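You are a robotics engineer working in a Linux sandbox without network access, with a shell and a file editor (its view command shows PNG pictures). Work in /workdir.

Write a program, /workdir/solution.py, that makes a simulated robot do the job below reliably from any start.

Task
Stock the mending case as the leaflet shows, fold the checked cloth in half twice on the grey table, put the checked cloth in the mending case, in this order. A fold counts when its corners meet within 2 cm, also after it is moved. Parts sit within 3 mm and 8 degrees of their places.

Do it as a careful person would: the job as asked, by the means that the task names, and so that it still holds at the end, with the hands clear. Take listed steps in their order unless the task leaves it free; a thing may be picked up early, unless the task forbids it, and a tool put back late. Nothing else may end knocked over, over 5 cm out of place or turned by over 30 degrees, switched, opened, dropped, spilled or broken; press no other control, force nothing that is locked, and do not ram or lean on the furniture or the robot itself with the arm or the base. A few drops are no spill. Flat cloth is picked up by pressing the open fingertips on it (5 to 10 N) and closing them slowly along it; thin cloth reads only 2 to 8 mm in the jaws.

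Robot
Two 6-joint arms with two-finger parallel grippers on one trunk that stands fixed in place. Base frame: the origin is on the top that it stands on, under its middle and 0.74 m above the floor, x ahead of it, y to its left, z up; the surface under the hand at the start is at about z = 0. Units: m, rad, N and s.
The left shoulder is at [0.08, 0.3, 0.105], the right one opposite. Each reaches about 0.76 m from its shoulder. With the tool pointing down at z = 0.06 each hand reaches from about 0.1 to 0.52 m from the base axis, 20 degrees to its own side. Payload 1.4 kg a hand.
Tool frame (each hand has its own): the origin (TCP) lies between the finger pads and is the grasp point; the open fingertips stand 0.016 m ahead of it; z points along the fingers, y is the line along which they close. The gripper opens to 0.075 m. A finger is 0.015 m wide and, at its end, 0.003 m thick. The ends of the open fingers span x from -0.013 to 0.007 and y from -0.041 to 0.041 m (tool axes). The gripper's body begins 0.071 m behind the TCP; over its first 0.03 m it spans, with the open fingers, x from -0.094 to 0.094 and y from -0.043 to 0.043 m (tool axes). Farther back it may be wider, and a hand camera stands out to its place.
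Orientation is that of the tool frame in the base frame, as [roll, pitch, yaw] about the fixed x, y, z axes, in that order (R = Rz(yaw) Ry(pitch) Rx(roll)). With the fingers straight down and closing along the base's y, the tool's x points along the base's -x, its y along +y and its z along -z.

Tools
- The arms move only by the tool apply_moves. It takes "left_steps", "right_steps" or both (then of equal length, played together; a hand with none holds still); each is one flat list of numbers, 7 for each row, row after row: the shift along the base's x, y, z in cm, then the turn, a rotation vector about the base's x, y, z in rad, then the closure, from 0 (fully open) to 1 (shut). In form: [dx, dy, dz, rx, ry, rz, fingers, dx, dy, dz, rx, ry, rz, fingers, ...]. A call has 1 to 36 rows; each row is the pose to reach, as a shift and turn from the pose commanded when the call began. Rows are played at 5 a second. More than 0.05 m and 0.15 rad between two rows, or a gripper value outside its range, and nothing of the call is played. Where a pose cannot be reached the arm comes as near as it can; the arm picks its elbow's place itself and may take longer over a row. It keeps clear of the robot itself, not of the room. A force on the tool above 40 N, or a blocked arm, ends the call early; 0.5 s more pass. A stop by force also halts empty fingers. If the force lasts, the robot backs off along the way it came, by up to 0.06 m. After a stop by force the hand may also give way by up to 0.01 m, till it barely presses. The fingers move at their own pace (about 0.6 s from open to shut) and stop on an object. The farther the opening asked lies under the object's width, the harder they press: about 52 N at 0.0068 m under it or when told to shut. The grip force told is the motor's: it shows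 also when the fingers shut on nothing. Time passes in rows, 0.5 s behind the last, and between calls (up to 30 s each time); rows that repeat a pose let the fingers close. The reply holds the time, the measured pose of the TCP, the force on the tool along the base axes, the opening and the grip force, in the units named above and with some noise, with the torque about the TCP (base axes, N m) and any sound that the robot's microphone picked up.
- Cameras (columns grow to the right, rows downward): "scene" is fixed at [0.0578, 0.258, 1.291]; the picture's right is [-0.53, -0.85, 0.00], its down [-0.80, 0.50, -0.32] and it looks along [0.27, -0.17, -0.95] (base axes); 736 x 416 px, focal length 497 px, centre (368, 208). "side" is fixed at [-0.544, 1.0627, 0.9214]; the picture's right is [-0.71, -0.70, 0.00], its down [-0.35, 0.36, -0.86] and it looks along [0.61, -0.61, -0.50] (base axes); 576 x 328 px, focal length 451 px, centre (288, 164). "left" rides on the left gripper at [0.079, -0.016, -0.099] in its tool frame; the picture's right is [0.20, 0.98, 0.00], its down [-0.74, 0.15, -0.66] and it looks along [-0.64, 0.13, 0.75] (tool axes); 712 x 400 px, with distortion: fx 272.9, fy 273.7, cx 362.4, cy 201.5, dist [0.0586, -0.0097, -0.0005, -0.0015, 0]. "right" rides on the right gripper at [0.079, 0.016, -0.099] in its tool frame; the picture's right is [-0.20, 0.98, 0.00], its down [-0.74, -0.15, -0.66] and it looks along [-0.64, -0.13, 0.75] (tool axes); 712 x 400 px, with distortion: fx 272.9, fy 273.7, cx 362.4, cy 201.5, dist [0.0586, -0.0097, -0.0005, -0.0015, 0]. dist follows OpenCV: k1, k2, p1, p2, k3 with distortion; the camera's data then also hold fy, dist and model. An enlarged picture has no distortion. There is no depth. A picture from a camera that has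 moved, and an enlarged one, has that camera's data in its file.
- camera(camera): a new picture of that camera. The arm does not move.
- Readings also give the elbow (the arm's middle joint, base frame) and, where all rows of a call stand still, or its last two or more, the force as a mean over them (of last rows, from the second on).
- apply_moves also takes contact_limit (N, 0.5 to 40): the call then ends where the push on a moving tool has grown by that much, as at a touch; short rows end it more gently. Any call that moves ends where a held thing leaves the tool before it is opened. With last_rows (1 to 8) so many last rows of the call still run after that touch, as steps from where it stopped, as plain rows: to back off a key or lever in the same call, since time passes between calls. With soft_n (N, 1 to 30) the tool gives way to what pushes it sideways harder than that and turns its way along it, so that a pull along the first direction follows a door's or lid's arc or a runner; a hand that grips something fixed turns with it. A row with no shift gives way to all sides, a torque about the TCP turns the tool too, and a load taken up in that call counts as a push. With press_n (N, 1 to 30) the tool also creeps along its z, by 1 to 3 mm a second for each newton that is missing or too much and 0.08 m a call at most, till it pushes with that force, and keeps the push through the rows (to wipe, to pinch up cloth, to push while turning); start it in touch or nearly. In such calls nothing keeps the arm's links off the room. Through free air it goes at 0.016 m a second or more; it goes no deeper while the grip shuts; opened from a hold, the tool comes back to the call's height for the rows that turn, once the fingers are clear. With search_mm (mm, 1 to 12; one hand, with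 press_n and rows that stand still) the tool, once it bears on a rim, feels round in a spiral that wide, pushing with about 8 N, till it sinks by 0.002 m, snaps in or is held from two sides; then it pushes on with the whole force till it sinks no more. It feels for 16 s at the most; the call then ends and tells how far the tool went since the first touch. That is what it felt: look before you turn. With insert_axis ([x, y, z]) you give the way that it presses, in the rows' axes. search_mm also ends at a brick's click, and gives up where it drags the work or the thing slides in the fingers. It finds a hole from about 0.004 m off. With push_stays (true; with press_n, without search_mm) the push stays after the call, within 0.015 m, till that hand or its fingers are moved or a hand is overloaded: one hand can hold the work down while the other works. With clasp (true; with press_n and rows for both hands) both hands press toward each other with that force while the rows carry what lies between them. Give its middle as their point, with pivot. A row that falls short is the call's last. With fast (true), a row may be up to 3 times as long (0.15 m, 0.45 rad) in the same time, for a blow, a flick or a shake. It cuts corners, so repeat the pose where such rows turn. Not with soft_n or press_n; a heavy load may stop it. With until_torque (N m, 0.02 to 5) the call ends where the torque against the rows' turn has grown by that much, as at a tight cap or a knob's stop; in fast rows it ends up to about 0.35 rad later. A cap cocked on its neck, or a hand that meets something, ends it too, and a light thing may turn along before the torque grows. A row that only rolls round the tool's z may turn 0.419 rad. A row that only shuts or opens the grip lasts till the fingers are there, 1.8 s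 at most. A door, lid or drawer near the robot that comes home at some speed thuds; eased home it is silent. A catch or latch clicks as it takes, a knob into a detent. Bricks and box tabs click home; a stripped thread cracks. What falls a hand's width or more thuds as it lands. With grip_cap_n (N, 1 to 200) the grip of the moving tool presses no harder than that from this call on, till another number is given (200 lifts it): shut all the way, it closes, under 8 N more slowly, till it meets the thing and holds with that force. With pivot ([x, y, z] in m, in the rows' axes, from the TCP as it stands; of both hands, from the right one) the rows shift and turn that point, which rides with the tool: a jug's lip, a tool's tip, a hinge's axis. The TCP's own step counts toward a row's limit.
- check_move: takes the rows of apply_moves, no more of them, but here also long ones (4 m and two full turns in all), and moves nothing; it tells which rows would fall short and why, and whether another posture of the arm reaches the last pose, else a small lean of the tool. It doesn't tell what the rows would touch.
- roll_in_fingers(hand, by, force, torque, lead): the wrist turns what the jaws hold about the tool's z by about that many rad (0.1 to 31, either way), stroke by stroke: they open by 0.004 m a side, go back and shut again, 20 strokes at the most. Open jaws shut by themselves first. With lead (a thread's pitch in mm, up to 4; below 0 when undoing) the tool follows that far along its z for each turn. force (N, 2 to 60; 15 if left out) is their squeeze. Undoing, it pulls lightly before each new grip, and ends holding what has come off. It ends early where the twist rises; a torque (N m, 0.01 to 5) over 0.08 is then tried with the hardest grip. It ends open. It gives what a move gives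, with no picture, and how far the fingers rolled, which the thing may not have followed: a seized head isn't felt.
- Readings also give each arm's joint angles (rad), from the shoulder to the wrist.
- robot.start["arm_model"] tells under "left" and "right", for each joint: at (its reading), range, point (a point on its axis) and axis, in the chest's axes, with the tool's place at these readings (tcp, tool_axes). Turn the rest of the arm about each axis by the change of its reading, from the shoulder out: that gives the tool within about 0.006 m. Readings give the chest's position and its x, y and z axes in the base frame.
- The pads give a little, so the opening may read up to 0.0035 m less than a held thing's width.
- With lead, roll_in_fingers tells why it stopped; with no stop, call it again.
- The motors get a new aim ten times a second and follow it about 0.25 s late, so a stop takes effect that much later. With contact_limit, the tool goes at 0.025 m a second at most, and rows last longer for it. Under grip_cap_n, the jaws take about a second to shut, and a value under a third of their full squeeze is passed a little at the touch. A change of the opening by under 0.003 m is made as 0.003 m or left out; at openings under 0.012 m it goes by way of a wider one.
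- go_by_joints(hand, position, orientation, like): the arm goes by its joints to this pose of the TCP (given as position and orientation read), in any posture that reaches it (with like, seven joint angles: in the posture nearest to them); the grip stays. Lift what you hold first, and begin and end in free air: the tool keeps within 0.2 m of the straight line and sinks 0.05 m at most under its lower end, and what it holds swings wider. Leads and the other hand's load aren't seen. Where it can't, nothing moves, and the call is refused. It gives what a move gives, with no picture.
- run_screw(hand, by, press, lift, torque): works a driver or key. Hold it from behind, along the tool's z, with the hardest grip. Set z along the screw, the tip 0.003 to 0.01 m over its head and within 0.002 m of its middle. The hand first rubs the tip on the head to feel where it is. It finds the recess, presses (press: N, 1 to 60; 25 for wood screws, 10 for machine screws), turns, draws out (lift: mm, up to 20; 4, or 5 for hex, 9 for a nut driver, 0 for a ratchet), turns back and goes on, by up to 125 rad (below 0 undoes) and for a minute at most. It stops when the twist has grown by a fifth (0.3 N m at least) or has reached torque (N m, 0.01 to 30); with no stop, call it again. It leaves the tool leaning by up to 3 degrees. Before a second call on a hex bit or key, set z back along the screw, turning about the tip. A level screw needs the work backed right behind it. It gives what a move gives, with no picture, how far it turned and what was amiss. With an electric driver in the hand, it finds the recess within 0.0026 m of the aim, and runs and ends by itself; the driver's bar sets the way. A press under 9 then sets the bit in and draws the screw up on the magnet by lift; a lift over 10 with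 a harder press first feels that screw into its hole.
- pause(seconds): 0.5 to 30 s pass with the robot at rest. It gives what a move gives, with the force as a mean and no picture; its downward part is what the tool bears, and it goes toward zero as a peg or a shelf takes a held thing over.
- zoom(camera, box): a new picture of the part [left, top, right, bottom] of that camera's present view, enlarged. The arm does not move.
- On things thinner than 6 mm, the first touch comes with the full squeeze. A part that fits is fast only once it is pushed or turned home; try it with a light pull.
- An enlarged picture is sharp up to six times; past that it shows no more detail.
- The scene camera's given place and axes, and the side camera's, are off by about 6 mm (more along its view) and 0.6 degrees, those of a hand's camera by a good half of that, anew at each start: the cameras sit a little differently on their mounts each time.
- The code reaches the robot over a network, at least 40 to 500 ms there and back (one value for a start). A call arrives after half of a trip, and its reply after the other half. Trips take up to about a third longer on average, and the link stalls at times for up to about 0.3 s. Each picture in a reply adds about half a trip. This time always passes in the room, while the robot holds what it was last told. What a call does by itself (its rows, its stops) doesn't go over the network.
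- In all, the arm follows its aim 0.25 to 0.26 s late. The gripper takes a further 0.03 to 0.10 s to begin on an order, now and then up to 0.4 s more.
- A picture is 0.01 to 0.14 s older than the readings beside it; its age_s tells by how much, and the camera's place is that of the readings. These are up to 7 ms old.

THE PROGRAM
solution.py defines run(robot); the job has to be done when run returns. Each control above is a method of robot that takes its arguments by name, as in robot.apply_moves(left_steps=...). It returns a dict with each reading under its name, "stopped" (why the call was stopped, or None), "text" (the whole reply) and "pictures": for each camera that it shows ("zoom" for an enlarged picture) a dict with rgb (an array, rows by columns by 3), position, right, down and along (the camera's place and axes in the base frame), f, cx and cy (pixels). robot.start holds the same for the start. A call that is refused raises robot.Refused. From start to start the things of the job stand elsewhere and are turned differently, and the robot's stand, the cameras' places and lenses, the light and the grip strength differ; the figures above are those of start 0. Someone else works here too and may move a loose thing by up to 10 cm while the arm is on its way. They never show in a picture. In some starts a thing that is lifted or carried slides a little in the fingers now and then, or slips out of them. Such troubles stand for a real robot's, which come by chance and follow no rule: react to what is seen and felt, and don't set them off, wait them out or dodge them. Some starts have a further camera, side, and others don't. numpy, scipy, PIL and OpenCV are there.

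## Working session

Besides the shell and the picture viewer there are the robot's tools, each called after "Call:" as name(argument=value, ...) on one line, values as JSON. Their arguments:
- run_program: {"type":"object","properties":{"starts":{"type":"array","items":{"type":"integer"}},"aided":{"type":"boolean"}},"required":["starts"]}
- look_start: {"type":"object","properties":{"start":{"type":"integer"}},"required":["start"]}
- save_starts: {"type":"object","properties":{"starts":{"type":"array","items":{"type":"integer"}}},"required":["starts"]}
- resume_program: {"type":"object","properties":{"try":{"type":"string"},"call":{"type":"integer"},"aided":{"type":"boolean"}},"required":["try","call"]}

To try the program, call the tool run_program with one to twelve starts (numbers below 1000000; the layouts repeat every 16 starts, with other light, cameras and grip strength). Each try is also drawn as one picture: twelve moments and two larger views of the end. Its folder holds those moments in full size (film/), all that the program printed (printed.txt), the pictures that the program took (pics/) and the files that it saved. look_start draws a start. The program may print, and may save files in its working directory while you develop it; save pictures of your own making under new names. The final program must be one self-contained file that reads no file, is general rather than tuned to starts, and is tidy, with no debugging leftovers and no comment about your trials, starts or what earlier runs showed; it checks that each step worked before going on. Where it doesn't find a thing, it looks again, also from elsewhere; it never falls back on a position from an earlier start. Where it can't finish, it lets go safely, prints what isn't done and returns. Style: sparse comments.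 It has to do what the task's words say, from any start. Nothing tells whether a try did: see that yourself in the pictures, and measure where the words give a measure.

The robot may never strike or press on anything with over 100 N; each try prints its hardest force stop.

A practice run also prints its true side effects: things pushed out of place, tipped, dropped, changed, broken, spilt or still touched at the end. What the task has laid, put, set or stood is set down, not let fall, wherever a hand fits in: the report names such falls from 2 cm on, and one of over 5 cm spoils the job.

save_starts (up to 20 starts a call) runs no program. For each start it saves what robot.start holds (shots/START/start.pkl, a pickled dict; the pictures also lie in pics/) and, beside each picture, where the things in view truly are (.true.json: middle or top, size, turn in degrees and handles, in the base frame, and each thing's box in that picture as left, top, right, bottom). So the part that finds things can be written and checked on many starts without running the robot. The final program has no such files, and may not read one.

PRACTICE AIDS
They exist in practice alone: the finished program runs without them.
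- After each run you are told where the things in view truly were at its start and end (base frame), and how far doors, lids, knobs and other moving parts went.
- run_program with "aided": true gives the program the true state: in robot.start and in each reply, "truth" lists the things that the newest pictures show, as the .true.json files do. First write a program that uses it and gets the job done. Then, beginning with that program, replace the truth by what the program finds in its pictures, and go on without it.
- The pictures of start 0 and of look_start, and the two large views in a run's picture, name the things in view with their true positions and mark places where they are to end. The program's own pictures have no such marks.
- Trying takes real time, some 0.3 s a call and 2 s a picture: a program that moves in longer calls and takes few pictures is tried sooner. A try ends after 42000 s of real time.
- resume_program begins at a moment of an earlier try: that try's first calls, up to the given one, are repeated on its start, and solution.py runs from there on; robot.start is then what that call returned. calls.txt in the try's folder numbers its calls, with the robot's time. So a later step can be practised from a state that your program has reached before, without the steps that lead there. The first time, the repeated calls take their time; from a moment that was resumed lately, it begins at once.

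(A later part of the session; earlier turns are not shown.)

```bash
cd /workdir
cat > x/drape.py <<'E'
P=dict(open1=.045,open2=.05,inset=.03,H=.2,tilt=0.,travel=.22,spread=.002,press=9,step=.012)
def ends(views,fr,length,y):
    a=edge_offset(views,fr@pose([-length/2,y,0])); b=edge_offset(views,fr@pose([length/2,y,0],rot(PI*Z)))
    dev('ends',a,b); return (a-b)/2
def best_pose(arm,spots,fr):
    g=grid([1,-1],span(.7,.05)); R=hand_down(heading(fr[:3,0])+g[:,0]*PI/2,g[:,1]); c=abs(g[:,1])
    for i,s in enumerate(spots):
        T=at_tip(s,R); c=c+(9 if i==0 else 1)*~arm.reaches(T,.05)+(arm.clearance(shifted(T,.01*Z),.04,alone=True)<.003)+3*np.maximum(-.62-np.nan_to_num(backward(arm.root,T)[:,2]),0)*(i==0)
    dev('pose',arm.side,g[c.argmin()],c.min()); return R[c.argmin()]
def gather(rig,tools,opening,layers):
    for arm,t in tools.items(): arm.set_opening(opening); arm.travel(backed(t,.04))
    for arm,t in tools.items(): arm.settle(shifted(t,(.004+.003*layers)*Z))
    rig.play({arm:([arm.pressing(t,P['press']*s) for s in (0,.3,.6,1,1)],None) for arm,t in tools.items()})
    [arm.look() for arm in tools]
    ops=np.r_[np.linspace(opening,.012,12)[1:],np.zeros(8)]
    for _ in range(4):
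        try: rig.play({arm:([arm.pressing(t,P['press'])]*len(ops),ops) for arm,t in tools.items()},grip_cap_n=200); break
        except Stopped as s:
            if 'left the tool' not in str(s): raise
            ops=ops[ops<max(a.gap for a in tools)]
    rig.play({arm:([shifted(t,h*Z) for h in (0,.008,.016,.024,.024)],0) for arm,t in tools.items()})
    dev('GAP',*[a.gap*1000 for a in tools]); [arm.look() for arm in tools]
def drape(f,fr,ys,length,layers,back):
    rig=f.rig; views=[rig.look(f.sheet.points(.04))]; T=P['travel']; H=P['H']
    xs={a:ends(views,fr,length,y) for a,y in ys.items()}
    path=[(0,.1),(-back,H),(-back+.15*T,.15),(-back+.5*T,.075),(-back+.85*T,.025),(-back+T,.006+.003*layers)]
    pts={a:[apply(fr,[xs[a]+x,y*(1+P['spread']/.13*(z>0)),z]) for x,z in [(0,0)]+path] for a,y in ys.items()}
    R={a:best_pose(a,pts[a],fr) for a in ys}
    gather(rig,{a:at_tip(pts[a][0],R[a]) for a in ys},P[f'open{layers}'],layers)
    def go(i,j): rig.carry({a:[at_tip(pts[a][k],rot(P['tilt']*max(k-3,0)/3*fr[:3,1])@R[a]) for k in range(i,j)] for a in ys},P['step'])
    go(1,3); rig.look(f.sheet.points(.15)); dev_cloth('hang'); list(ys)[0].look()
    go(3,7); [a.look() for a in ys]; dev_cloth('down')
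    f.let_go(ys,fr[:3,0]); f.sheet=Sheet(fr@pose((T-back-.07)*X),[.17,.33/layers]); f.survey()
def fold1(f):
    fr=f.sheet.frame; fr=max((fr@pose(0*Z,rot(i*PI/2*Z)) for i in range(4)),key=lambda e:P.get('dir',1)*e[0,0]); s=np.sign(fr[1,1])*(.168-P['inset'])
    drape(f,fr,{f.rig.left:s,f.rig.right:-s},.335,1,P['travel']-.05 if P.get('dir',1)>0 else P['travel']-.11)
def fold2(f):
    fr=f.sheet.frame; fr=min((fr@pose(0*Z,rot(i*PI/2*Z)) for i in range(4)),key=lambda e:e[1,0])
    drape(f,fr,{f.rig.left:0.},.335,2,P['travel']-.07)
E
cat > x/c6.py <<'E'
V={13:{},29:dict(tilt=.4,dir=-1),45:dict(open1=.035,open2=.04),61:dict(open1=.06,open2=.07),77:dict(inset=.06),93:dict(dir=-1,H=.18)}
def run(robot):
  try:
    n,rig=ready(robot); P.update(V.get(n,{})); f=Folder(rig)
    f.survey(); fold1(f); save_state(f,rig,'fold1'); fold2(f); save_state(f,rig,'fold2'); f.stow(); f.survey()
  except Exception: dev('CRASH',traceback.format_exc()[-400:])
E
cat > cg <<'E'
#!/bin/bash
for d in $(ls -d runs/$1_start* | sort -t t -k3 -n); do echo "== ${d##*start}"; W=${W:-230} ./lg ${d#runs/} "${2:-.}" | grep -v STATE | sed 's/^[0-9]* [0-9]*s //; s/^cloth //'; done
E
chmod +x cg; python3 bx.py x/drape.py x/c6.py
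```

```text
1961 lines
```

Call:
run_program(starts=[13,29,45,61,77,93], aided=true)

```text
start 13: the program ran to its end; ended at 60 s after 29 calls; force stops 0; side effects: pressing cloth is still touched; picture: runs/028_start13/film.png
truly, at the start (base frame, m): cotton spool middle [0.056, -0.473, 0.017], turned -27.0 degrees; cotton spool middle [0.288, -0.62, 0.017], turned 107.0 degrees; cotton spool middle [0.468, -0.498, 0.017], turned 150.0 degrees; cotton spool middle [0.14, -0.47, 0.017], turned 128.0 degrees; cotton spool middle [0.198, -0.545, 0.017], turned -156.0 degrees; pin pot middle [0.396, -0.567, 0.013], turned 113.0 degrees; thimble middle [0.585, -0.343, 0.011], turned 150.0 degrees; needle tube middle [0.487, -0.581, 0.031], turned -117.0 degrees; tape measure middle [0.256, -0.475, 0.008], turned 70.0 degrees; checked cloth middle [0.334, 0.066, 0.001], its own corners [[0.168, 0.244, 0.002], [0.159, -0.089, 0.001], [0.491, -0.105, 0.001], [0.5, 0.229, 0.001]], 100% lying open; grey table top [0.298, -0.07, 0.0], turned -90.0 degrees; mending case top [0.391, -0.292, 0.005], turned -90.0 degrees; mending kit leaflet middle [0.613, 0.055, 0.143], turned -87.0 degrees
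truly, at the end (base frame, m): cotton spool middle [0.056, -0.473, 0.017], turned -27.0 degrees; cotton spool middle [0.288, -0.62, 0.017], turned 107.0 degrees; cotton spool middle [0.468, -0.498, 0.017], turned 150.0 degrees; cotton spool middle [0.198, -0.545, 0.017], turned -156.0 degrees; pin pot middle [0.396, -0.567, 0.013], turned 113.0 degrees; thimble middle [0.585, -0.343, 0.011], turned 150.0 degrees; needle tube middle [0.487, -0.581, 0.031], turned -117.0 degrees; tape measure middle [0.256, -0.475, 0.008], turned 70.0 degrees; checked cloth middle [0.171, 0.074, 0.118], its own corners [[0.17, 0.246, 0.036], [0.153, -0.083, 0.035], [0.17, -0.092, 0.046], [0.191, 0.24, 0.047]], 9% lying open; grey table top [0.298, -0.07, 0.0], turned -90.0 degrees; mending case top [0.391, -0.292, 0.005], turned -90.0 degrees; mending case middle [0.348, -0.292, 0.017], turned -90.0 degrees

start 29: the program ran to its end; ended at 57 s after 33 calls; force stops 0; side effects: none; picture: runs/028_start29/film.png
truly, at the start (base frame, m): cotton spool middle [0.056, -0.473, 0.017], turned -27.0 degrees; cotton spool middle [0.288, -0.62, 0.017], turned 107.0 degrees; cotton spool middle [0.468, -0.498, 0.017], turned 150.0 degrees; cotton spool middle [0.14, -0.47, 0.017], turned 128.0 degrees; cotton spool middle [0.198, -0.545, 0.017], turned -156.0 degrees; pin pot middle [0.396, -0.567, 0.013], turned 113.0 degrees; thimble middle [0.585, -0.343, 0.011], turned 150.0 degrees; needle tube middle [0.487, -0.581, 0.031], turned -117.0 degrees; tape measure middle [0.256, -0.475, 0.008], turned 70.0 degrees; checked cloth middle [0.334, 0.066, 0.001], its own corners [[0.168, 0.244, 0.002], [0.159, -0.089, 0.001], [0.491, -0.105, 0.001], [0.5,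 0.229, 0.001]], 100% lying open; grey table top [0.298, -0.07, 0.0], turned -90.0 degrees; mending case top [0.391, -0.292, 0.005], turned -90.0 degrees; mending kit leaflet middle [0.613, 0.055, 0.143], turned -87.0 degrees
truly, at the end (base frame, m): cotton spool middle [0.056, -0.473, 0.017], turned -27.0 degrees; cotton spool middle [0.288, -0.62, 0.017], turned 107.0 degrees; cotton spool middle [0.468, -0.498, 0.017], turned 150.0 degrees; cotton spool middle [0.14, -0.47, 0.017], turned 128.0 degrees; cotton spool middle [0.198, -0.545, 0.017], turned -156.0 degrees; pin pot middle [0.396, -0.567, 0.013], turned 113.0 degrees; thimble middle [0.585, -0.343, 0.011], turned 150.0 degrees; needle tube middle [0.487, -0.581, 0.031], turned -117.0 degrees; tape measure middle [0.256, -0.475, 0.008], turned 70.0 degrees; checked cloth middle [0.287, 0.067, 0.002], its own corners [[0.359, 0.248, 0.001], [0.364, -0.086, 0.001], [0.349, -0.114, 0.001], [0.387, 0.217, 0.001]], 56% lying open; grey table top [0.298, -0.07, 0.0], turned -90.0 degrees; mending case top [0.391, -0.292, 0.005], turned -90.0 degrees; mending case middle [0.348, -0.292, 0.017], turned -90.0 degrees

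start 45: the program ran to its end; ended at 67 s after 29 calls; force stops 0; side effects: pressing cloth is still touched; picture: runs/028_start45/film.png
truly, at the start (base frame, m): cotton spool middle [0.056, -0.473, 0.017], turned -27.0 degrees; cotton spool middle [0.288, -0.62, 0.017], turned 107.0 degrees; cotton spool middle [0.468, -0.498, 0.017], turned 150.0 degrees; cotton spool middle [0.14, -0.47, 0.017], turned 128.0 degrees; cotton spool middle [0.198, -0.545, 0.017], turned -156.0 degrees; pin pot middle [0.396, -0.567, 0.013], turned 113.0 degrees; thimble middle [0.585, -0.343, 0.011], turned 150.0 degrees; needle tube middle [0.487, -0.581, 0.031], turned -117.0 degrees; tape measure middle [0.256, -0.475, 0.008], turned 70.0 degrees; checked cloth middle [0.334, 0.066, 0.001], its own corners [[0.168, 0.244, 0.002], [0.159, -0.089, 0.001], [0.491, -0.105, 0.001], [0.5, 0.229, 0.001]], 100% lying open; grey table top [0.298, -0.07, 0.0], turned -90.0 degrees; mending case top [0.391, -0.292, 0.005], turned -90.0 degrees; mending kit leaflet middle [0.613, 0.055, 0.143], turned -87.0 degrees
truly, at the end (base frame, m): cotton spool middle [0.056, -0.473, 0.017], turned -27.0 degrees; cotton spool middle [0.288, -0.62, 0.017], turned 107.0 degrees; cotton spool middle [0.468, -0.498, 0.017], turned 150.0 degrees; cotton spool middle [0.198, -0.545, 0.017], turned -156.0 degrees; pin pot middle [0.396, -0.567, 0.013], turned 113.0 degrees; thimble middle [0.585, -0.343, 0.011], turned 150.0 degrees; needle tube middle [0.487, -0.581, 0.031], turned -117.0 degrees; tape measure middle [0.256, -0.475, 0.008], turned 70.0 degrees; checked cloth middle [0.171, 0.079, 0.118], its own corners [[0.183, 0.253, 0.045], [0.156, -0.079, 0.034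], [0.158, -0.081, 0.036], [0.215, 0.239, 0.053]], 9% lying open; grey table top [0.298, -0.07, 0.0], turned -90.0 degrees; mending case top [0.391, -0.292, 0.005], turned -90.0 degrees; mending case middle [0.348, -0.292, 0.017], turned -90.0 degrees

start 61: the program ran to its end; ended at 57 s after 29 calls; force stops 0; side effects: pressing cloth is still touched; picture: runs/028_start61/film.png
truly, at the start (base frame, m): cotton spool middle [0.056, -0.473, 0.017], turned -27.0 degrees; cotton spool middle [0.288, -0.62, 0.017], turned 107.0 degrees; cotton spool middle [0.468, -0.498, 0.017], turned 150.0 degrees; cotton spool middle [0.14, -0.47, 0.017], turned 128.0 degrees; cotton spool middle [0.198, -0.545, 0.017], turned -156.0 degrees; pin pot middle [0.396, -0.567, 0.013], turned 113.0 degrees; thimble middle [0.585, -0.343, 0.011], turned 150.0 degrees; needle tube middle [0.487, -0.581, 0.031], turned -117.0 degrees; tape measure middle [0.256, -0.475, 0.008], turned 70.0 degrees; checked cloth middle [0.334, 0.066, 0.001], its own corners [[0.168, 0.244, 0.002], [0.159, -0.089, 0.001], [0.491, -0.105, 0.001], [0.5, 0.229, 0.001]], 100% lying open; grey table top [0.298, -0.07, 0.0], turned -90.0 degrees; mending case top [0.391, -0.292, 0.005], turned -90.0 degrees; mending kit leaflet middle [0.613, 0.055, 0.143], turned -87.0 degrees
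truly, at the end (base frame, m): cotton spool middle [0.056, -0.473, 0.017], turned -27.0 degrees; cotton spool middle [0.288, -0.62, 0.017], turned 107.0 degrees; cotton spool middle [0.468, -0.498, 0.017], turned 150.0 degrees; cotton spool middle [0.14, -0.47, 0.017], turned 128.0 degrees; cotton spool middle [0.198, -0.545, 0.017], turned -156.0 degrees; pin pot middle [0.396, -0.567, 0.013], turned 113.0 degrees; thimble middle [0.585, -0.343, 0.011], turned 150.0 degrees; needle tube middle [0.487, -0.581, 0.031], turned -117.0 degrees; tape measure middle [0.256, -0.475, 0.008], turned 70.0 degrees; checked cloth middle [0.181, 0.076, 0.131], its own corners [[0.18, 0.244, 0.045], [0.167, -0.076, 0.072], [0.173, -0.089, 0.076], [0.198, 0.224, 0.029]], 12% lying open; grey table top [0.298, -0.07, 0.0], turned -90.0 degrees; mending case top [0.391, -0.292, 0.005], turned -90.0 degrees; mending case middle [0.348, -0.292, 0.017], turned -90.0 degrees

start 77: the program ran to its end; ended at 156 s after 82 calls; force stops 0; side effects: none; picture: runs/028_start77/film.png
truly, at the start (base frame, m): cotton spool middle [0.056, -0.473, 0.017], turned -27.0 degrees; cotton spool middle [0.288, -0.62, 0.017], turned 107.0 degrees; cotton spool middle [0.468, -0.498, 0.017], turned 150.0 degrees; cotton spool middle [0.14, -0.47, 0.017], turned 128.0 degrees; cotton spool middle [0.198, -0.545, 0.017], turned -156.0 degrees; pin pot middle [0.396, -0.567, 0.013], turned 113.0 degrees; thimble middle [0.585, -0.343, 0.011], turned 150.0 degrees; needle tube middle [0.487, -0.581, 0.031], turned -117.0 degrees; tape measure middle [0.256, -0.475, 0.008], turned 70.0 degrees; checked cloth middle [0.334, 0.066, 0.001], its own corners [[0.168, 0.244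, 0.002], [0.159, -0.089, 0.001], [0.491, -0.105, 0.001], [0.5, 0.229, 0.001]], 100% lying open; grey table top [0.298, -0.07, 0.0], turned -90.0 degrees; mending case top [0.391, -0.292, 0.005], turned -90.0 degrees; mending kit leaflet middle [0.613, 0.055, 0.143], turned -87.0 degrees
truly, at the end (base frame, m): cotton spool middle [0.056, -0.473, 0.017], turned -27.0 degrees; cotton spool middle [0.288, -0.62, 0.017], turned 107.0 degrees; cotton spool middle [0.468, -0.498, 0.017], turned 150.0 degrees; cotton spool middle [0.14, -0.47, 0.017], turned 128.0 degrees; cotton spool middle [0.198, -0.545, 0.017], turned -156.0 degrees; pin pot middle [0.396, -0.567, 0.013], turned 113.0 degrees; thimble middle [0.585, -0.343, 0.011], turned 150.0 degrees; needle tube middle [0.487, -0.581, 0.031], turned -117.0 degrees; tape measure middle [0.256, -0.475, 0.008], turned 70.0 degrees; checked cloth middle [0.368, -0.284, 0.01], its own corners [[0.281, -0.208, 0.043], [0.285, -0.227, 0.006], [0.308, -0.202, 0.006], [0.285, -0.204, 0.006]], 28% lying open; grey table top [0.298, -0.07, 0.0], turned -90.0 degrees; mending case top [0.391, -0.292, 0.005], turned -90.0 degrees

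start 93: the program ran to its end; ended at 157 s after 81 calls; force stops 0; side effects: none; picture: runs/028_start93/film.png
truly, at the start (base frame, m): cotton spool middle [0.056, -0.473, 0.017], turned -27.0 degrees; cotton spool middle [0.288, -0.62, 0.017], turned 107.0 degrees; cotton spool middle [0.468, -0.498, 0.017], turned 150.0 degrees; cotton spool middle [0.14, -0.47, 0.017], turned 128.0 degrees; cotton spool middle [0.198, -0.545, 0.017], turned -156.0 degrees; pin pot middle [0.396, -0.567, 0.013], turned 113.0 degrees; thimble middle [0.585, -0.343, 0.011], turned 150.0 degrees; needle tube middle [0.487, -0.581, 0.031], turned -117.0 degrees; tape measure middle [0.256, -0.475, 0.008], turned 70.0 degrees; checked cloth middle [0.334, 0.066, 0.001], its own corners [[0.168, 0.244, 0.002], [0.159, -0.089, 0.001], [0.491, -0.105, 0.001], [0.5, 0.229, 0.001]], 100% lying open; grey table top [0.298, -0.07, 0.0], turned -90.0 degrees; mending case top [0.391, -0.292, 0.005], turned -90.0 degrees; mending kit leaflet middle [0.613, 0.055, 0.143], turned -87.0 degrees
truly, at the end (base frame, m): cotton spool middle [0.288, -0.62, 0.017], turned 107.0 degrees; cotton spool middle [0.468, -0.498, 0.017], turned 150.0 degrees; cotton spool middle [0.14, -0.47, 0.017], turned 128.0 degrees; cotton spool middle [0.198, -0.545, 0.017], turned -156.0 degrees; pin pot middle [0.396, -0.567, 0.013], turned 113.0 degrees; thimble middle [0.585, -0.343, 0.011], turned 150.0 degrees; needle tube middle [0.487, -0.581, 0.031], turned -117.0 degrees; tape measure middle [0.256, -0.475, 0.008], turned 70.0 degrees; checked cloth middle [0.379, -0.292, 0.011], its own corners [[0.461, -0.204, 0.006], [0.455, -0.211, 0.006], [0.469, -0.234, 0.006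], [0.458, -0.22, 0.011]], 27% lying open; grey table top [0.298, -0.07, 0.0], turned -90.0 degrees; mending case top [0.391, -0.292, 0.005], turned -90.0 degrees
```

```bash
cd /workdir && ./cg 028 | grep -v '^ends'
```

```text
== 13
sheet [337. 56.] 1.52 [339. 345.] 0.93 [[168,244,2],[159,-89,1],[491,-105,1],[500,229,1]] [] 0.002 1.0
pose left [1. 0.] 4.0
pose right [1. 0.3] 0.3
GAP 2.4 2.4
move l 12 [176.3 206.4 203.8] F [-0.6, 1.7, -2.8] gap 0.0024 7.8 left hand out of reach, approached as far as the arm can: row 10 (row 10: joint 4 at its end (1 is at the shoulder); short by 0.004 m and 0.017 rad)
move r 12 [172.6 -77.6 204.1] F [0.4, -0.7, -1.3] gap 0.0024 8.9 left hand out of reach, approached as far as the arm can: row 10 (row 10: joint 4 at its end (1 is at the shoulder); short by 0.004 m and 0.017 rad)
CRASH ^^^^^^
 File "solution.py", line 1191, in carry
 self.play({arm: (arm.leaning(tools[1:] + tools[-1:]), None) for arm, tools in rows.items()})
 ~~~~~~~~~^^^^^^^^^^^^^^^^^^^^^^^^^^^^^^^^^^^^^^^^^^^^^^^^^^^^^^^^^^^^^^^^^^^^^^^^^^^^^^^^^^^
 File "solution.py", line 1179, in play
 raise Stopped(reply['stopped'] or f'the {arm.side} arm fell short')
<run_path>.Stopped: the left arm fell short
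== 29
sheet [334. 74.] 1.52 [339. 345.] 0.93 [[168,244,2],[159,-89,1],[491,-105,1],[500,229,1]] [] 0.002 1.0
pose left [1. 0.] 4.0
pose right [-1. 0.7] 0.7
GAP 2.0 2.3
hang [[436,239,66],[436,-94,46],[430,-119,71],[446,212,44]] [36. 36.] 0.216 0.12
down [[358,250,1],[367,-83,1],[350,-112,1],[386,220,1]] [34. 41.] 0.021 0.54
move l 11 [188.1 221.3 30. ] F [0.9, 0.5, -0.4] gap 0.0299 0.1 left hand out of reach, approached as far as the arm can: row 4 (row 4: the arm would meet the robot's body; short by 0.009 m and 0.0 rad)
move r 11 [171.1 -70.6 26.5] F [2.0, -0.1, -1.9] gap 0.0296 0.0 left hand out of reach, approached as far as the arm can: row 4 (row 4: the arm would meet the robot's body; short by 0.009 m and 0.0 rad)
CRASH ^^^^^^
 File "solution.py", line 1191, in carry
 self.play({arm: (arm.leaning(tools[1:] + tools[-1:]), None) for arm, tools in rows.items()})
 ~~~~~~~~~^^^^^^^^^^^^^^^^^^^^^^^^^^^^^^^^^^^^^^^^^^^^^^^^^^^^^^^^^^^^^^^^^^^^^^^^^^^^^^^^^^^
 File "solution.py", line 1179, in play
 raise Stopped(reply['stopped'] or f'the {arm.side} arm fell short')
<run_path>.Stopped: the left arm fell short
== 45
sheet [326. 59.] 1.51 [340. 347.] 0.93 [[168,244,2],[159,-89,1],[491,-105,1],[500,229,1]] [] 0.002 1.0
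pose left [1. 0.] 4.0
pose right [1. 0.3] 0.3
GAP 2.2 1.9
move l 12 [165.3 210.7 203.6] F [-0.2, 1.8, -3.4] gap 0.0022 13.2 left hand out of reach, approached as far as the arm can: row 10 (row 10: joint 4 at its end (1 is at the shoulder); short by 0.004 m and 0.017 rad)
move r 12 [159.2 -73.5 204.3] F [0.6, -0.3, -1.4] gap 0.0019 52.0 left hand out of reach, approached as far as the arm can: row 10 (row 10: joint 4 at its end (1 is at the shoulder); short by 0.004 m and 0.017 rad)
CRASH ^^^^^^
 File "solution.py", line 1191, in carry
 self.play({arm: (arm.leaning(tools[1:] + tools[-1:]), None) for arm, tools in rows.items()})
 ~~~~~~~~~^^^^^^^^^^^^^^^^^^^^^^^^^^^^^^^^^^^^^^^^^^^^^^^^^^^^^^^^^^^^^^^^^^^^^^^^^^^^^^^^^^^
 File "solution.py", line 1179, in play
 raise Stopped(reply['stopped'] or f'the {arm.side} arm fell short')
<run_path>.Stopped: the left arm fell short
== 61
sheet [325. 71.] 1.53 [339. 346.] 0.92 [[168,244,2],[159,-89,1],[491,-105,1],[500,229,1]] [] 0.002 1.0
pose left [1. 0.] 4.0
pose right [1. 0.3] 0.3
GAP 2.1 3.3
move l 12 [164.7 223.5 201.4] F [-0.3, 1.4, -4.4] gap 0.0021 51.6 left hand out of reach, approached as far as the arm can: row 10 (row 10: joint 4 at its end (1 is at the shoulder); short by 0.005 m and 0.017 rad)
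move r 12 [171.9 -53.4 225.7] F [-0.6, -1.0, -1.4] gap 0.0033 16.7 left hand out of reach, approached as far as the arm can: row 10 (row 10: joint 4 at its end (1 is at the shoulder); short by 0.005 m and 0.017 rad)
CRASH ^^^^^^
 File "solution.py", line 1191, in carry
 self.play({arm: (arm.leaning(tools[1:] + tools[-1:]), None) for arm, tools in rows.items()})
 ~~~~~~~~~^^^^^^^^^^^^^^^^^^^^^^^^^^^^^^^^^^^^^^^^^^^^^^^^^^^^^^^^^^^^^^^^^^^^^^^^^^^^^^^^^^^
 File "solution.py", line 1179, in play
 raise Stopped(reply['stopped'] or f'the {arm.side} arm fell short')
<run_path>.Stopped: the left arm fell short
== 77
sheet [336. 70.] 1.52 [339. 346.] 0.92 [[168,244,2],[159,-89,1],[491,-105,1],[500,229,1]] [] 0.002 1.0
pose left [-1. 0.2] 2.2
pose right [1. 0.3] 0.3
GAP 2.2 1.9
hang [[165,231,39],[134,-79,53],[163,-89,65],[178,218,53]] [23. 33.] 0.215 0.13
down [[227,239,2],[223,-95,1],[254,-105,1],[242,227,1]] [19. 33.] 0.025 0.49
sheet [316. 72.] 0.00 [180. 343.] 0.91 [[227,239,2],[224,-96,1],[254,-105,1],[243,227,1]] [20. 31.] 0.014 0.53
pose left [1. 0.3] 0.3
GAP 3.5
hang [[256,263,38],[236,193,54],[261,189,42],[239,205,44]] [16. 27. 28. 61. 74. 75.] 0.211 0.08
down [[205,144,1],[227,114,1],[247,136,1],[226,139,1]] [21. 22. 25. 30. 37. 43.] 0.041 0.25
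sheet [307. 69.] 0.12 [177. 181.] 0.89 [[204,144,2],[227,114,1],[247,136,1],[226,140,1]] [21. 22. 26. 30. 38. 44.] 0.033 0.28
edge offset 0.0015
GAP 7.4
laid [[280,-208,43],[285,-227,6],[308,-203,6],[285,-205,6]] [22. 23. 33. 37. 42. 47.] 0.046 0.27
sheet [380. -280.] 0.11 [181. 175.] 0.90 [[281,-208,43],[285,-227,6],[308,-202,6],[285,-204,6]] [23. 23. 34. 37. 42. 46.] 0.043 0.28
== 93
sheet [331. 79.] 1.52 [339. 347.] 0.92 [[168,244,2],[159,-89,1],[491,-105,1],[500,229,1]] [] 0.002 1.0
pose left [1. 0.] 4.0
pose right [-1. 0.6] 0.6
GAP 2.3 1.9
hang [[426,234,31],[424,-99,25],[425,-103,29],[439,229,39]] [6. 16.] 0.195 0.07
down [[374,243,1],[369,-91,1],[368,-97,3],[374,237,3]] [6. 6.] 0.024 0.5
sheet [295. 85.] 1.55 [345. 174.] 0.90 [[374,243,1],[369,-91,1],[368,-97,3],[375,237,3]] [6. 6.] 0.014 0.53
pose left [1. 0.2] 0.2
GAP 2.9
hang [[369,195,20],[365,190,25],[366,168,44],[367,201,36]] [8. 16. 17. 29. 34. 36.] 0.201 0.07
down [[376,153,1],[369,139,1],[359,67,1],[375,142,4]] [7. 11. 16. 73. 77. 88.] 0.049 0.25
sheet [295. 78.] 1.55 [179. 171.] 0.88 [[376,154,1],[369,139,1],[359,67,1],[375,141,4]] [7. 13. 17. 73. 76. 89.] 0.027 0.27
edge offset 0.0065
GAP 3.8
laid [[461,-204,6],[455,-212,6],[469,-234,6],[458,-221,11]] [10. 11. 18. 18. 26. 31.] 0.058 0.23
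sheet [384. -283.] 1.54 [185. 170.] 0.88 [[461,-204,6],[455,-211,6],[469,-234,6],[458,-220,11]] [9. 11. 17. 18. 27. 31.] 0.032 0.27
```

```bash
cd /workdir
cat > x/c7.py <<'E'
def run(robot):
  try:
    f,rig=resume(robot); say(rig,'before'); arm=rig.right; c=place(f.sheet.frame); y0=heading(arm.outward(c))
    T=lambda a: at_tip(c,hand_down(y0+a))
    arm.set_opening(OPEN); arm.travel(shifted(T(-.8),.06*Z)); arm.settle(shifted(T(-.8),.012*Z))
    arm.follow([arm.pressing(T(-.8),F) for F in (0,2,3,3)]); arm.look()
    for lo,hi in ((-.8,0),(0,.8),(.8,0),(0,-.8)):
        arm.follow([arm.pressing(T(a),3) for a in np.r_[np.linspace(lo,hi,12),hi]]); arm.look(); dev_cloth('turn')
    arm.glide(shifted(T(-.8),.06*Z)); f.survey()
  except Exception: dev('CRASH',traceback.format_exc()[-400:])
E
python3 build.py x/peek.py x/c7.py runs/025_start29/state_fold2.pkl
```

```text
1928 lines
```

Call:
resume_program(try="025_start29", call=59, aided=true)

```text
start 29: the program ran to its end; ended at 120 s after 3 calls; force stops 0; side effects: none; picture: runs/029_start29/film.png
truly, at the start (base frame, m): cotton spool middle [0.056, -0.473, 0.017], turned -27.0 degrees; cotton spool middle [0.288, -0.62, 0.017], turned 107.0 degrees; cotton spool middle [0.468, -0.498, 0.017], turned 150.0 degrees; cotton spool middle [0.14, -0.47, 0.017], turned 128.0 degrees; cotton spool middle [0.198, -0.545, 0.017], turned -156.0 degrees; pin pot middle [0.396, -0.567, 0.013], turned 113.0 degrees; thimble middle [0.585, -0.343, 0.011], turned 150.0 degrees; needle tube middle [0.487, -0.581, 0.031], turned -117.0 degrees; tape measure middle [0.256, -0.475, 0.008], turned 70.0 degrees; checked cloth middle [0.334, 0.066, 0.001], its own corners [[0.168, 0.244, 0.002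], [0.159, -0.089, 0.001], [0.491, -0.105, 0.001], [0.5, 0.229, 0.001]], 100% lying open; grey table top [0.298, -0.07, 0.0], turned -90.0 degrees; mending case top [0.391, -0.292, 0.005], turned -90.0 degrees; mending kit leaflet middle [0.613, 0.055, 0.143], turned -87.0 degrees
truly, at the end (base frame, m): cotton spool middle [0.056, -0.473, 0.017], turned -27.0 degrees; cotton spool middle [0.288, -0.62, 0.017], turned 107.0 degrees; cotton spool middle [0.468, -0.498, 0.017], turned 150.0 degrees; cotton spool middle [0.14, -0.47, 0.017], turned 128.0 degrees; cotton spool middle [0.198, -0.545, 0.017], turned -156.0 degrees; pin pot middle [0.396, -0.567, 0.013], turned 113.0 degrees; thimble middle [0.585, -0.343, 0.011], turned 150.0 degrees; needle tube middle [0.487, -0.581, 0.031], turned -117.0 degrees; tape measure middle [0.256, -0.475, 0.008], turned 70.0 degrees; checked cloth middle [0.315, 0.152, 0.006], its own corners [[0.238, 0.239, 0.001], [0.245, 0.229, 0.019], [0.239, 0.232, 0.003], [0.249, 0.239, 0.012]], 27% lying open; grey table top [0.298, -0.07, 0.0], turned -90.0 degrees; mending case top [0.391, -0.292, 0.005], turned -90.0 degrees; mending case middle [0.348, -0.292, 0.017], turned -90.0 degrees
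```

```bash
cd /workdir && ./cg 029 ; python3 lp.py '029*' 3 560 -6:
```

```text
== 29
before [[238,239,1],[245,229,19],[239,232,3],[249,239,12]] [7. 13. 15. 16. 17. 22.] 0.029 0.27
CRASH Traceback (most recent call last):
 File "solution.py", line 1920, in run
 arm.set_opening(OPEN); arm.travel(shifted(T(-.8),.06*Z)); arm.settle(shifted(T(-.8),.012*Z))
 ~~~~~~~~~~^^^^^^^^^^^^^^^^^^^^^^^
 File "solution.py", line 1005, in travel
 raise Trouble(f'the {self.side} arm has no free way')
<run_path>.Trouble: the right arm has no free way
```

View /workdir/v/a.png

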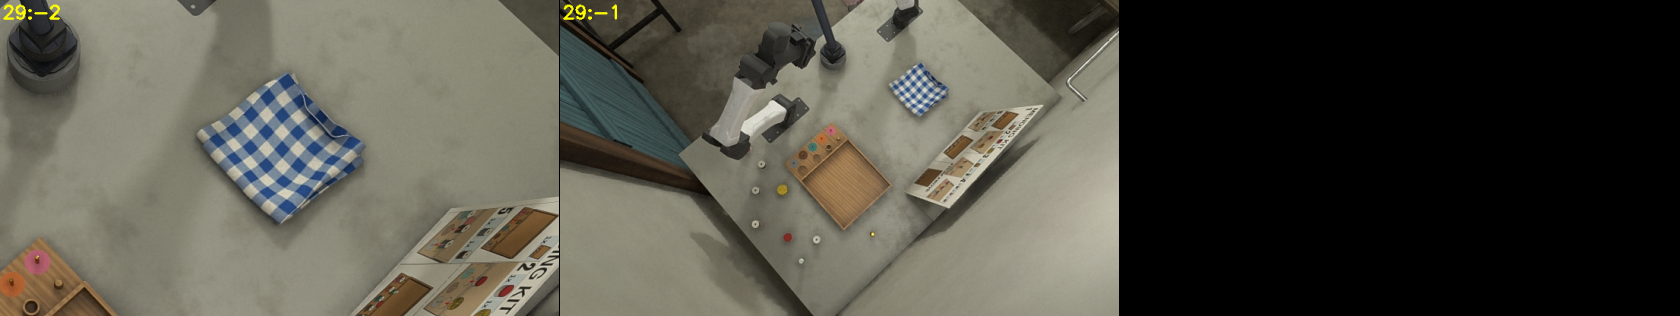

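```bash
cd /workdir && sed -i 's/arm=rig.right/arm=rig.left/' x/c7.py && python3 build.py x/peek.py x/c7.py runs/025_start29/state_fold2.pkl
```

```text
1928 lines
```

Call:
resume_program(try="025_start29", call=59, aided=true)

```text
start 29: the program ran to its end; ended at 154 s after 21 calls; force stops 0; side effects: none; picture: runs/030_start29/film.png
truly, at the start (base frame, m): cotton spool middle [0.056, -0.473, 0.017], turned -27.0 degrees; cotton spool middle [0.288, -0.62, 0.017], turned 107.0 degrees; cotton spool middle [0.468, -0.498, 0.017], turned 150.0 degrees; cotton spool middle [0.14, -0.47, 0.017], turned 128.0 degrees; cotton spool middle [0.198, -0.545, 0.017], turned -156.0 degrees; pin pot middle [0.396, -0.567, 0.013], turned 113.0 degrees; thimble middle [0.585, -0.343, 0.011], turned 150.0 degrees; needle tube middle [0.487, -0.581, 0.031], turned -117.0 degrees; tape measure middle [0.256, -0.475, 0.008], turned 70.0 degrees; checked cloth middle [0.334, 0.066, 0.001], its own corners [[0.168, 0.244, 0.002], [0.159, -0.089, 0.001], [0.491, -0.105, 0.001], [0.5, 0.229, 0.001]], 100% lying open; grey table top [0.298, -0.07, 0.0], turned -90.0 degrees; mending case top [0.391, -0.292, 0.005], turned -90.0 degrees; mending kit leaflet middle [0.613, 0.055, 0.143], turned -87.0 degrees
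truly, at the end (base frame, m): cotton spool middle [0.056, -0.473, 0.017], turned -27.0 degrees; cotton spool middle [0.288, -0.62, 0.017], turned 107.0 degrees; cotton spool middle [0.468, -0.498, 0.017], turned 150.0 degrees; cotton spool middle [0.14, -0.47, 0.017], turned 128.0 degrees; cotton spool middle [0.198, -0.545, 0.017], turned -156.0 degrees; pin pot middle [0.396, -0.567, 0.013], turned 113.0 degrees; thimble middle [0.585, -0.343, 0.011], turned 150.0 degrees; needle tube middle [0.487, -0.581, 0.031], turned -117.0 degrees; tape measure middle [0.256, -0.475, 0.008], turned 70.0 degrees; checked cloth middle [0.315, 0.153, 0.005], its own corners [[0.237, 0.238, 0.002], [0.242, 0.229, 0.015], [0.235, 0.232, 0.002], [0.246, 0.239, 0.009]], 27% lying open; grey table top [0.298, -0.07, 0.0], turned -90.0 degrees; mending case top [0.391, -0.292, 0.005], turned -90.0 degrees; mending case middle [0.348, -0.292, 0.017], turned -90.0 degrees
```

```bash
cd /workdir && python3 build.py x/peek.py x/c7.py runs/025_start29/state_fold1.pkl
```

```text
1928 lines
```

Call:
resume_program(try="025_start29", call=38, aided=true)

```text
start 29: the program ran to its end; ended at 114 s after 23 calls; force stops 0; side effects: none; picture: runs/031_start29/film.png
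truly, at the start (base frame, m): cotton spool middle [0.056, -0.473, 0.017], turned -27.0 degrees; cotton spool middle [0.288, -0.62, 0.017], turned 107.0 degrees; cotton spool middle [0.468, -0.498, 0.017], turned 150.0 degrees; cotton spool middle [0.14, -0.47, 0.017], turned 128.0 degrees; cotton spool middle [0.198, -0.545, 0.017], turned -156.0 degrees; pin pot middle [0.396, -0.567, 0.013], turned 113.0 degrees; thimble middle [0.585, -0.343, 0.011], turned 150.0 degrees; needle tube middle [0.487, -0.581, 0.031], turned -117.0 degrees; tape measure middle [0.256, -0.475, 0.008], turned 70.0 degrees; checked cloth middle [0.334, 0.066, 0.001], its own corners [[0.168, 0.244, 0.002], [0.159, -0.089, 0.001], [0.491, -0.105, 0.001], [0.5, 0.229, 0.001]], 100% lying open; grey table top [0.298, -0.07, 0.0], turned -90.0 degrees; mending case top [0.391, -0.292, 0.005], turned -90.0 degrees; mending kit leaflet middle [0.613, 0.055, 0.143], turned -87.0 degrees
truly, at the end (base frame, m): cotton spool middle [0.056, -0.473, 0.017], turned -27.0 degrees; cotton spool middle [0.288, -0.62, 0.017], turned 107.0 degrees; cotton spool middle [0.468, -0.498, 0.017], turned 150.0 degrees; cotton spool middle [0.14, -0.47, 0.017], turned 128.0 degrees; cotton spool middle [0.198, -0.545, 0.017], turned -156.0 degrees; pin pot middle [0.396, -0.567, 0.013], turned 113.0 degrees; thimble middle [0.585, -0.343, 0.011], turned 150.0 degrees; needle tube middle [0.487, -0.581, 0.031], turned -117.0 degrees; tape measure middle [0.256, -0.475, 0.008], turned 70.0 degrees; checked cloth middle [0.31, 0.082, 0.003], its own corners [[0.205, 0.232, 0.002], [0.257, -0.089, 0.001], [0.248, -0.078, 0.014], [0.225, 0.234, 0.017]], 51% lying open; grey table top [0.298, -0.07, 0.0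], turned -90.0 degrees; mending case top [0.391, -0.292, 0.005], turned -90.0 degrees; mending case middle [0.348, -0.292, 0.017], turned -90.0 degrees
```

```bash
cd /workdir && ./cg 030; ./cg 031 ; python3 lp.py '030*' 6 330 -6: && cp v/a.png v/b.png; python3 lp.py '031*' 6 330 -6:; python3 -c "
import cv2,numpy as np; cv2.imwrite('v/a.png',np.vstack([cv2.imread('v/b.png'),cv2.imread('v/a.png')]))"
```

```text
== 29
before [[238,239,1],[245,229,19],[239,232,3],[249,239,12]] [7. 13. 15. 16. 17. 22.] 0.029 0.27
turn [[200,168,1],[211,165,16],[204,163,3],[207,175,10]] [7. 12. 13. 14. 15. 19.] 0.028 0.27
turn [[225,88,2],[235,92,15],[231,86,2],[225,97,10]] [6. 12. 12. 15. 15. 17.] 0.028 0.27
turn [[202,162,1],[212,160,15],[205,157,2],[208,170,9]] [6. 12. 13. 15. 15. 17.] 0.028 0.27
turn [[237,238,1],[243,229,15],[235,231,2],[246,239,9]] [7. 12. 12. 15. 15. 18.] 0.028 0.27
sheet [315. 168.] 0.01 [179. 170.] 0.89 [[237,238,2],[242,229,15],[235,232,2],[246,239,9]] [6. 11. 12. 15. 15. 17.] 0.028 0.27
== 29
before [[239,251,2],[223,-83,1],[220,-73,15],[259,248,17]] [17. 25.] 0.017 0.52
turn [[153,180,2],[309,-94,1],[302,-88,15],[170,189,18]] [17. 25.] 0.026 0.51
turn [[123,48,2],[414,-50,1],[405,-49,15],[129,65,18]] [17. 24.] 0.029 0.5
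turn [[130,114,2],[394,-73,1],[381,-73,14],[142,129,17]] [18. 24.] 0.02 0.51
turn [[205,228,2],[258,-90,1],[249,-80,14],[225,230,17]] [19. 25.] 0.02 0.5
sheet [311. 89.] 0.13 [170. 332.] 0.94 [[205,232,2],[257,-89,1],[248,-78,14],[225,234,17]] [19. 25.] 0.021 0.51
```

View /workdir/v/a.png

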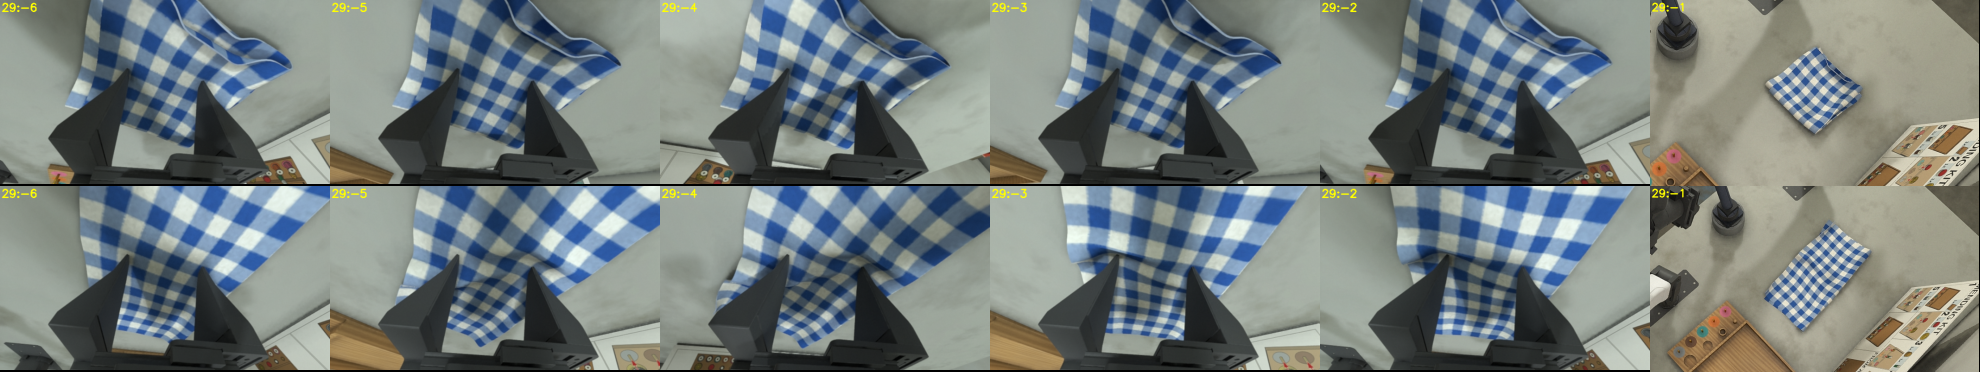

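```bash
cd /workdir
cat > x/flip.py <<'E'
P=dict(inset=.06,k1=.03,k2=.025,off2=.015,tilt1=.3,tilt2=.5,spread=.003,low=1.,smooth=True)
def mine(rig,p): return apply(rig.room.case,np.array(p)-[.211,-.292,0])
def tc(rig): rig.look(); return flat(mine(rig,corners()))
def release(rig,hands,onward,layers):
    T={a:a.goal for a in hands}; T={a:shifted(t,-tip(t)[2]*Z) for a,t in T.items()}
    rig.play({a:([a.pressing(t,F) for F in (0,2,3)],None) for a,t in T.items()})
    ops=np.linspace(0,.04,7)[1:]
    rig.play({a:([a.pressing(shifted(t,o/2*np.sign(t[:3,1]@onward)*t[:3,1]),3) for o in ops],ops) for a,t in T.items()})
    E={a:shifted(t,.02*np.sign(t[:3,1]@onward)*t[:3,1]) for a,t in T.items()}
    rig.carry({a:[shifted(t,.006*Z),shifted(t,.012*Z-.008*onward),shifted(t,.045*Z-.015*onward)] for a,t in E.items()},.006)
    [a.look() for a in hands]; dev_cloth('open')
    return T
def smooth(rig,tools,onward):
    S={a:swung(shifted(t,-.012*onward),-.04*np.cross(Z,onward)) for a,t in tools.items()}
    rig.play({a:(a.leaning(line(a.goal,shifted(t,.03*Z),1,1,6)),0) for a,t in S.items()})
    rig.carry({a:[shifted(t,.006*Z)] for a,t in S.items()},.008)
    ops=np.r_[0,0,0,np.linspace(0,.05,9)[1:]]
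    rig.play({a:([a.pressing(x,F) for x,F in zip(a.leaning([shifted(t,o/2*onward) for o in ops]),np.r_[0,2,[4]*9])],ops) for a,t in S.items()})
    rig.carry({a:[shifted(t,.025*onward+h*Z) for h in (.005,.05)] for a,t in S.items()},.008)
    [a.look() for a in tools]; dev_cloth('smooth')
def flip(f,layers,edge,length,width,offsets,pairs):
    rig=f.rig; cost,hands,far=f.plan_fold(edge,length,offsets,lambda c:30*abs(apply(c,.085*X)[0]-.32)*(layers==1))
    C=tc(rig); tools={a:s for a,(s,_) in hands.items()}; f.pinch(tools,edge,width,layers)
    side={a:(tip(tools[a])-C[pairs[a][0]])@edge[:3,1] for a in hands}; tilt=P[f'tilt{layers}']
    def at(C,back,h,share): return {a:at_tip(C[a]-back*far[:3,0]+(side[a]+np.sign(offsets[a])*P['spread']*(layers==1))*far[:3,1]+h*Z,rot(share*tilt*far[:3,1])@nudged(s,np.r_[0*Z,share*rotvec(e@inverse(s))])[:3,:3]) for a,(s,e) in hands.items()}
    def go(*st): rig.carry({a:[s[a] for s in st] for a in hands})
    G={a:C[pairs[a][1]]+place(far)-apply(edge,length*X) for a in hands}; lo=P['low'] if layers==2 else 1
    go(at(G,.65*length,.5*length*lo,.1),at(G,.45*length,.39*length*lo,.4),at(G,.1,.08*lo,.8))
    C=tc(rig); G={a:C[pairs[a][1]] for a in hands}; k=P[f'k{layers}']
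    go(at(G,k+.02,.035,1),at(G,k,.006+.003*layers,1)); [a.look() for a in hands]; dev_cloth('down')
    T=release(rig,hands,far[:3,0],layers)
    if P['smooth']: smooth(rig,{a:swung(t,-tilt*far[:3,1]) for a,t in T.items()},far[:3,0])
    f.sheet=Sheet(far@pose(-length/4*X),[length/2,width]); f.survey()
def near(C,p): return norm(C-p).argmin()
def fold1(f):
    rig=f.rig; edge,L,W=max(f.sheet.edges(),key=lambda e:P.get('dir',1)*e[0][0,0]); s=np.sign(edge[1,1]); C=tc(rig)
    off={rig.left:s*(W/2-P['inset']),rig.right:-s*(W/2-P['inset'])}
    f.pairs={a:(near(C,apply(edge,y*Y)),near(C,apply(edge,[L,y,0]))) for a,y in off.items()}
    flip(f,1,edge,L,W,off,f.pairs)
def fold2(f):
    rig=f.rig; edge,L,W=max(f.sheet.edges(),key=lambda e:e[0][1,0]); C=tc(rig); i,j=f.pairs[rig.right][1],f.pairs[rig.left][1]
    flip(f,2,edge,L,W,{rig.left:P['off2']*np.sign(apply(inverse(edge),C[i])[1])},{rig.left:(i,j)})
E
cat > x/c8.py <<'E'
V={13:dict(inset=.05),29:dict(inset=.065,off2=.025),45:dict(inset=.08,low=.6),61:dict(inset=.065,tilt1=0,tilt2=.8),77:dict(inset=.03,off2=.03,low=.6),93:dict(inset=.065,dir=-1,off2=0,tilt2=.8)}
def run(robot):
  try:
    n,rig=ready(robot); P.update(V.get(n,{})); f=Folder(rig)
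    f.survey(); fold1(f); save_state(f,rig,'fold1'); fold2(f); save_state(f,rig,'fold2'); f.stow(); f.survey()
  except Exception: dev('CRASH',traceback.format_exc()[-300:])
E
sed -i 's/(2.8 if layers == 2 else 1.3) \* LAYER/(2.4 if layers == 2 else 1.3) * LAYER/' src/7_cloth.py
python3 - <<'E'
s=open('/workdir/src/dev_hooks.py').read()
i=s.index('def dev_cloth')
s=s[:i]+'''def dev_cloth(tag):
    for c in D['truth']:
        if c['name'] == 'checked cloth':
            C = np.array(c['own_corners']) * 1000; d = np.sort(norm(C[:, None] - C)[np.triu_indices(4, 1)]); d = d[d < 120]
            show = lambda v: ','.join(str(int(round(x))) for x in v)
            if len(d) == 2:
                text = ' '.join(f'{i}{j}:{show(C[j, :2] - C[i, :2])} z{show(C[[i, j], 2])}' for i in range(4) for j in range(i + 1, 4) if norm(C[i] - C[j]) < 120)
            elif len(d) == 6: text = f'@{show(C[:, :2].mean(0))} ' + ' '.join(show(x - flat(C.mean(0))) for x in C)
            else: text = ' '.join(map(show, C))
            dev('cloth', tag, '|', text, '| max', int(d.max(initial=0)), c['top_z'], c['lies_open'])
'''
open('/workdir/src/dev_hooks.py','w').write(s)
E
python3 bx.py x/peek.py x/flip.py x/c8.py
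```

```text
1983 lines
```

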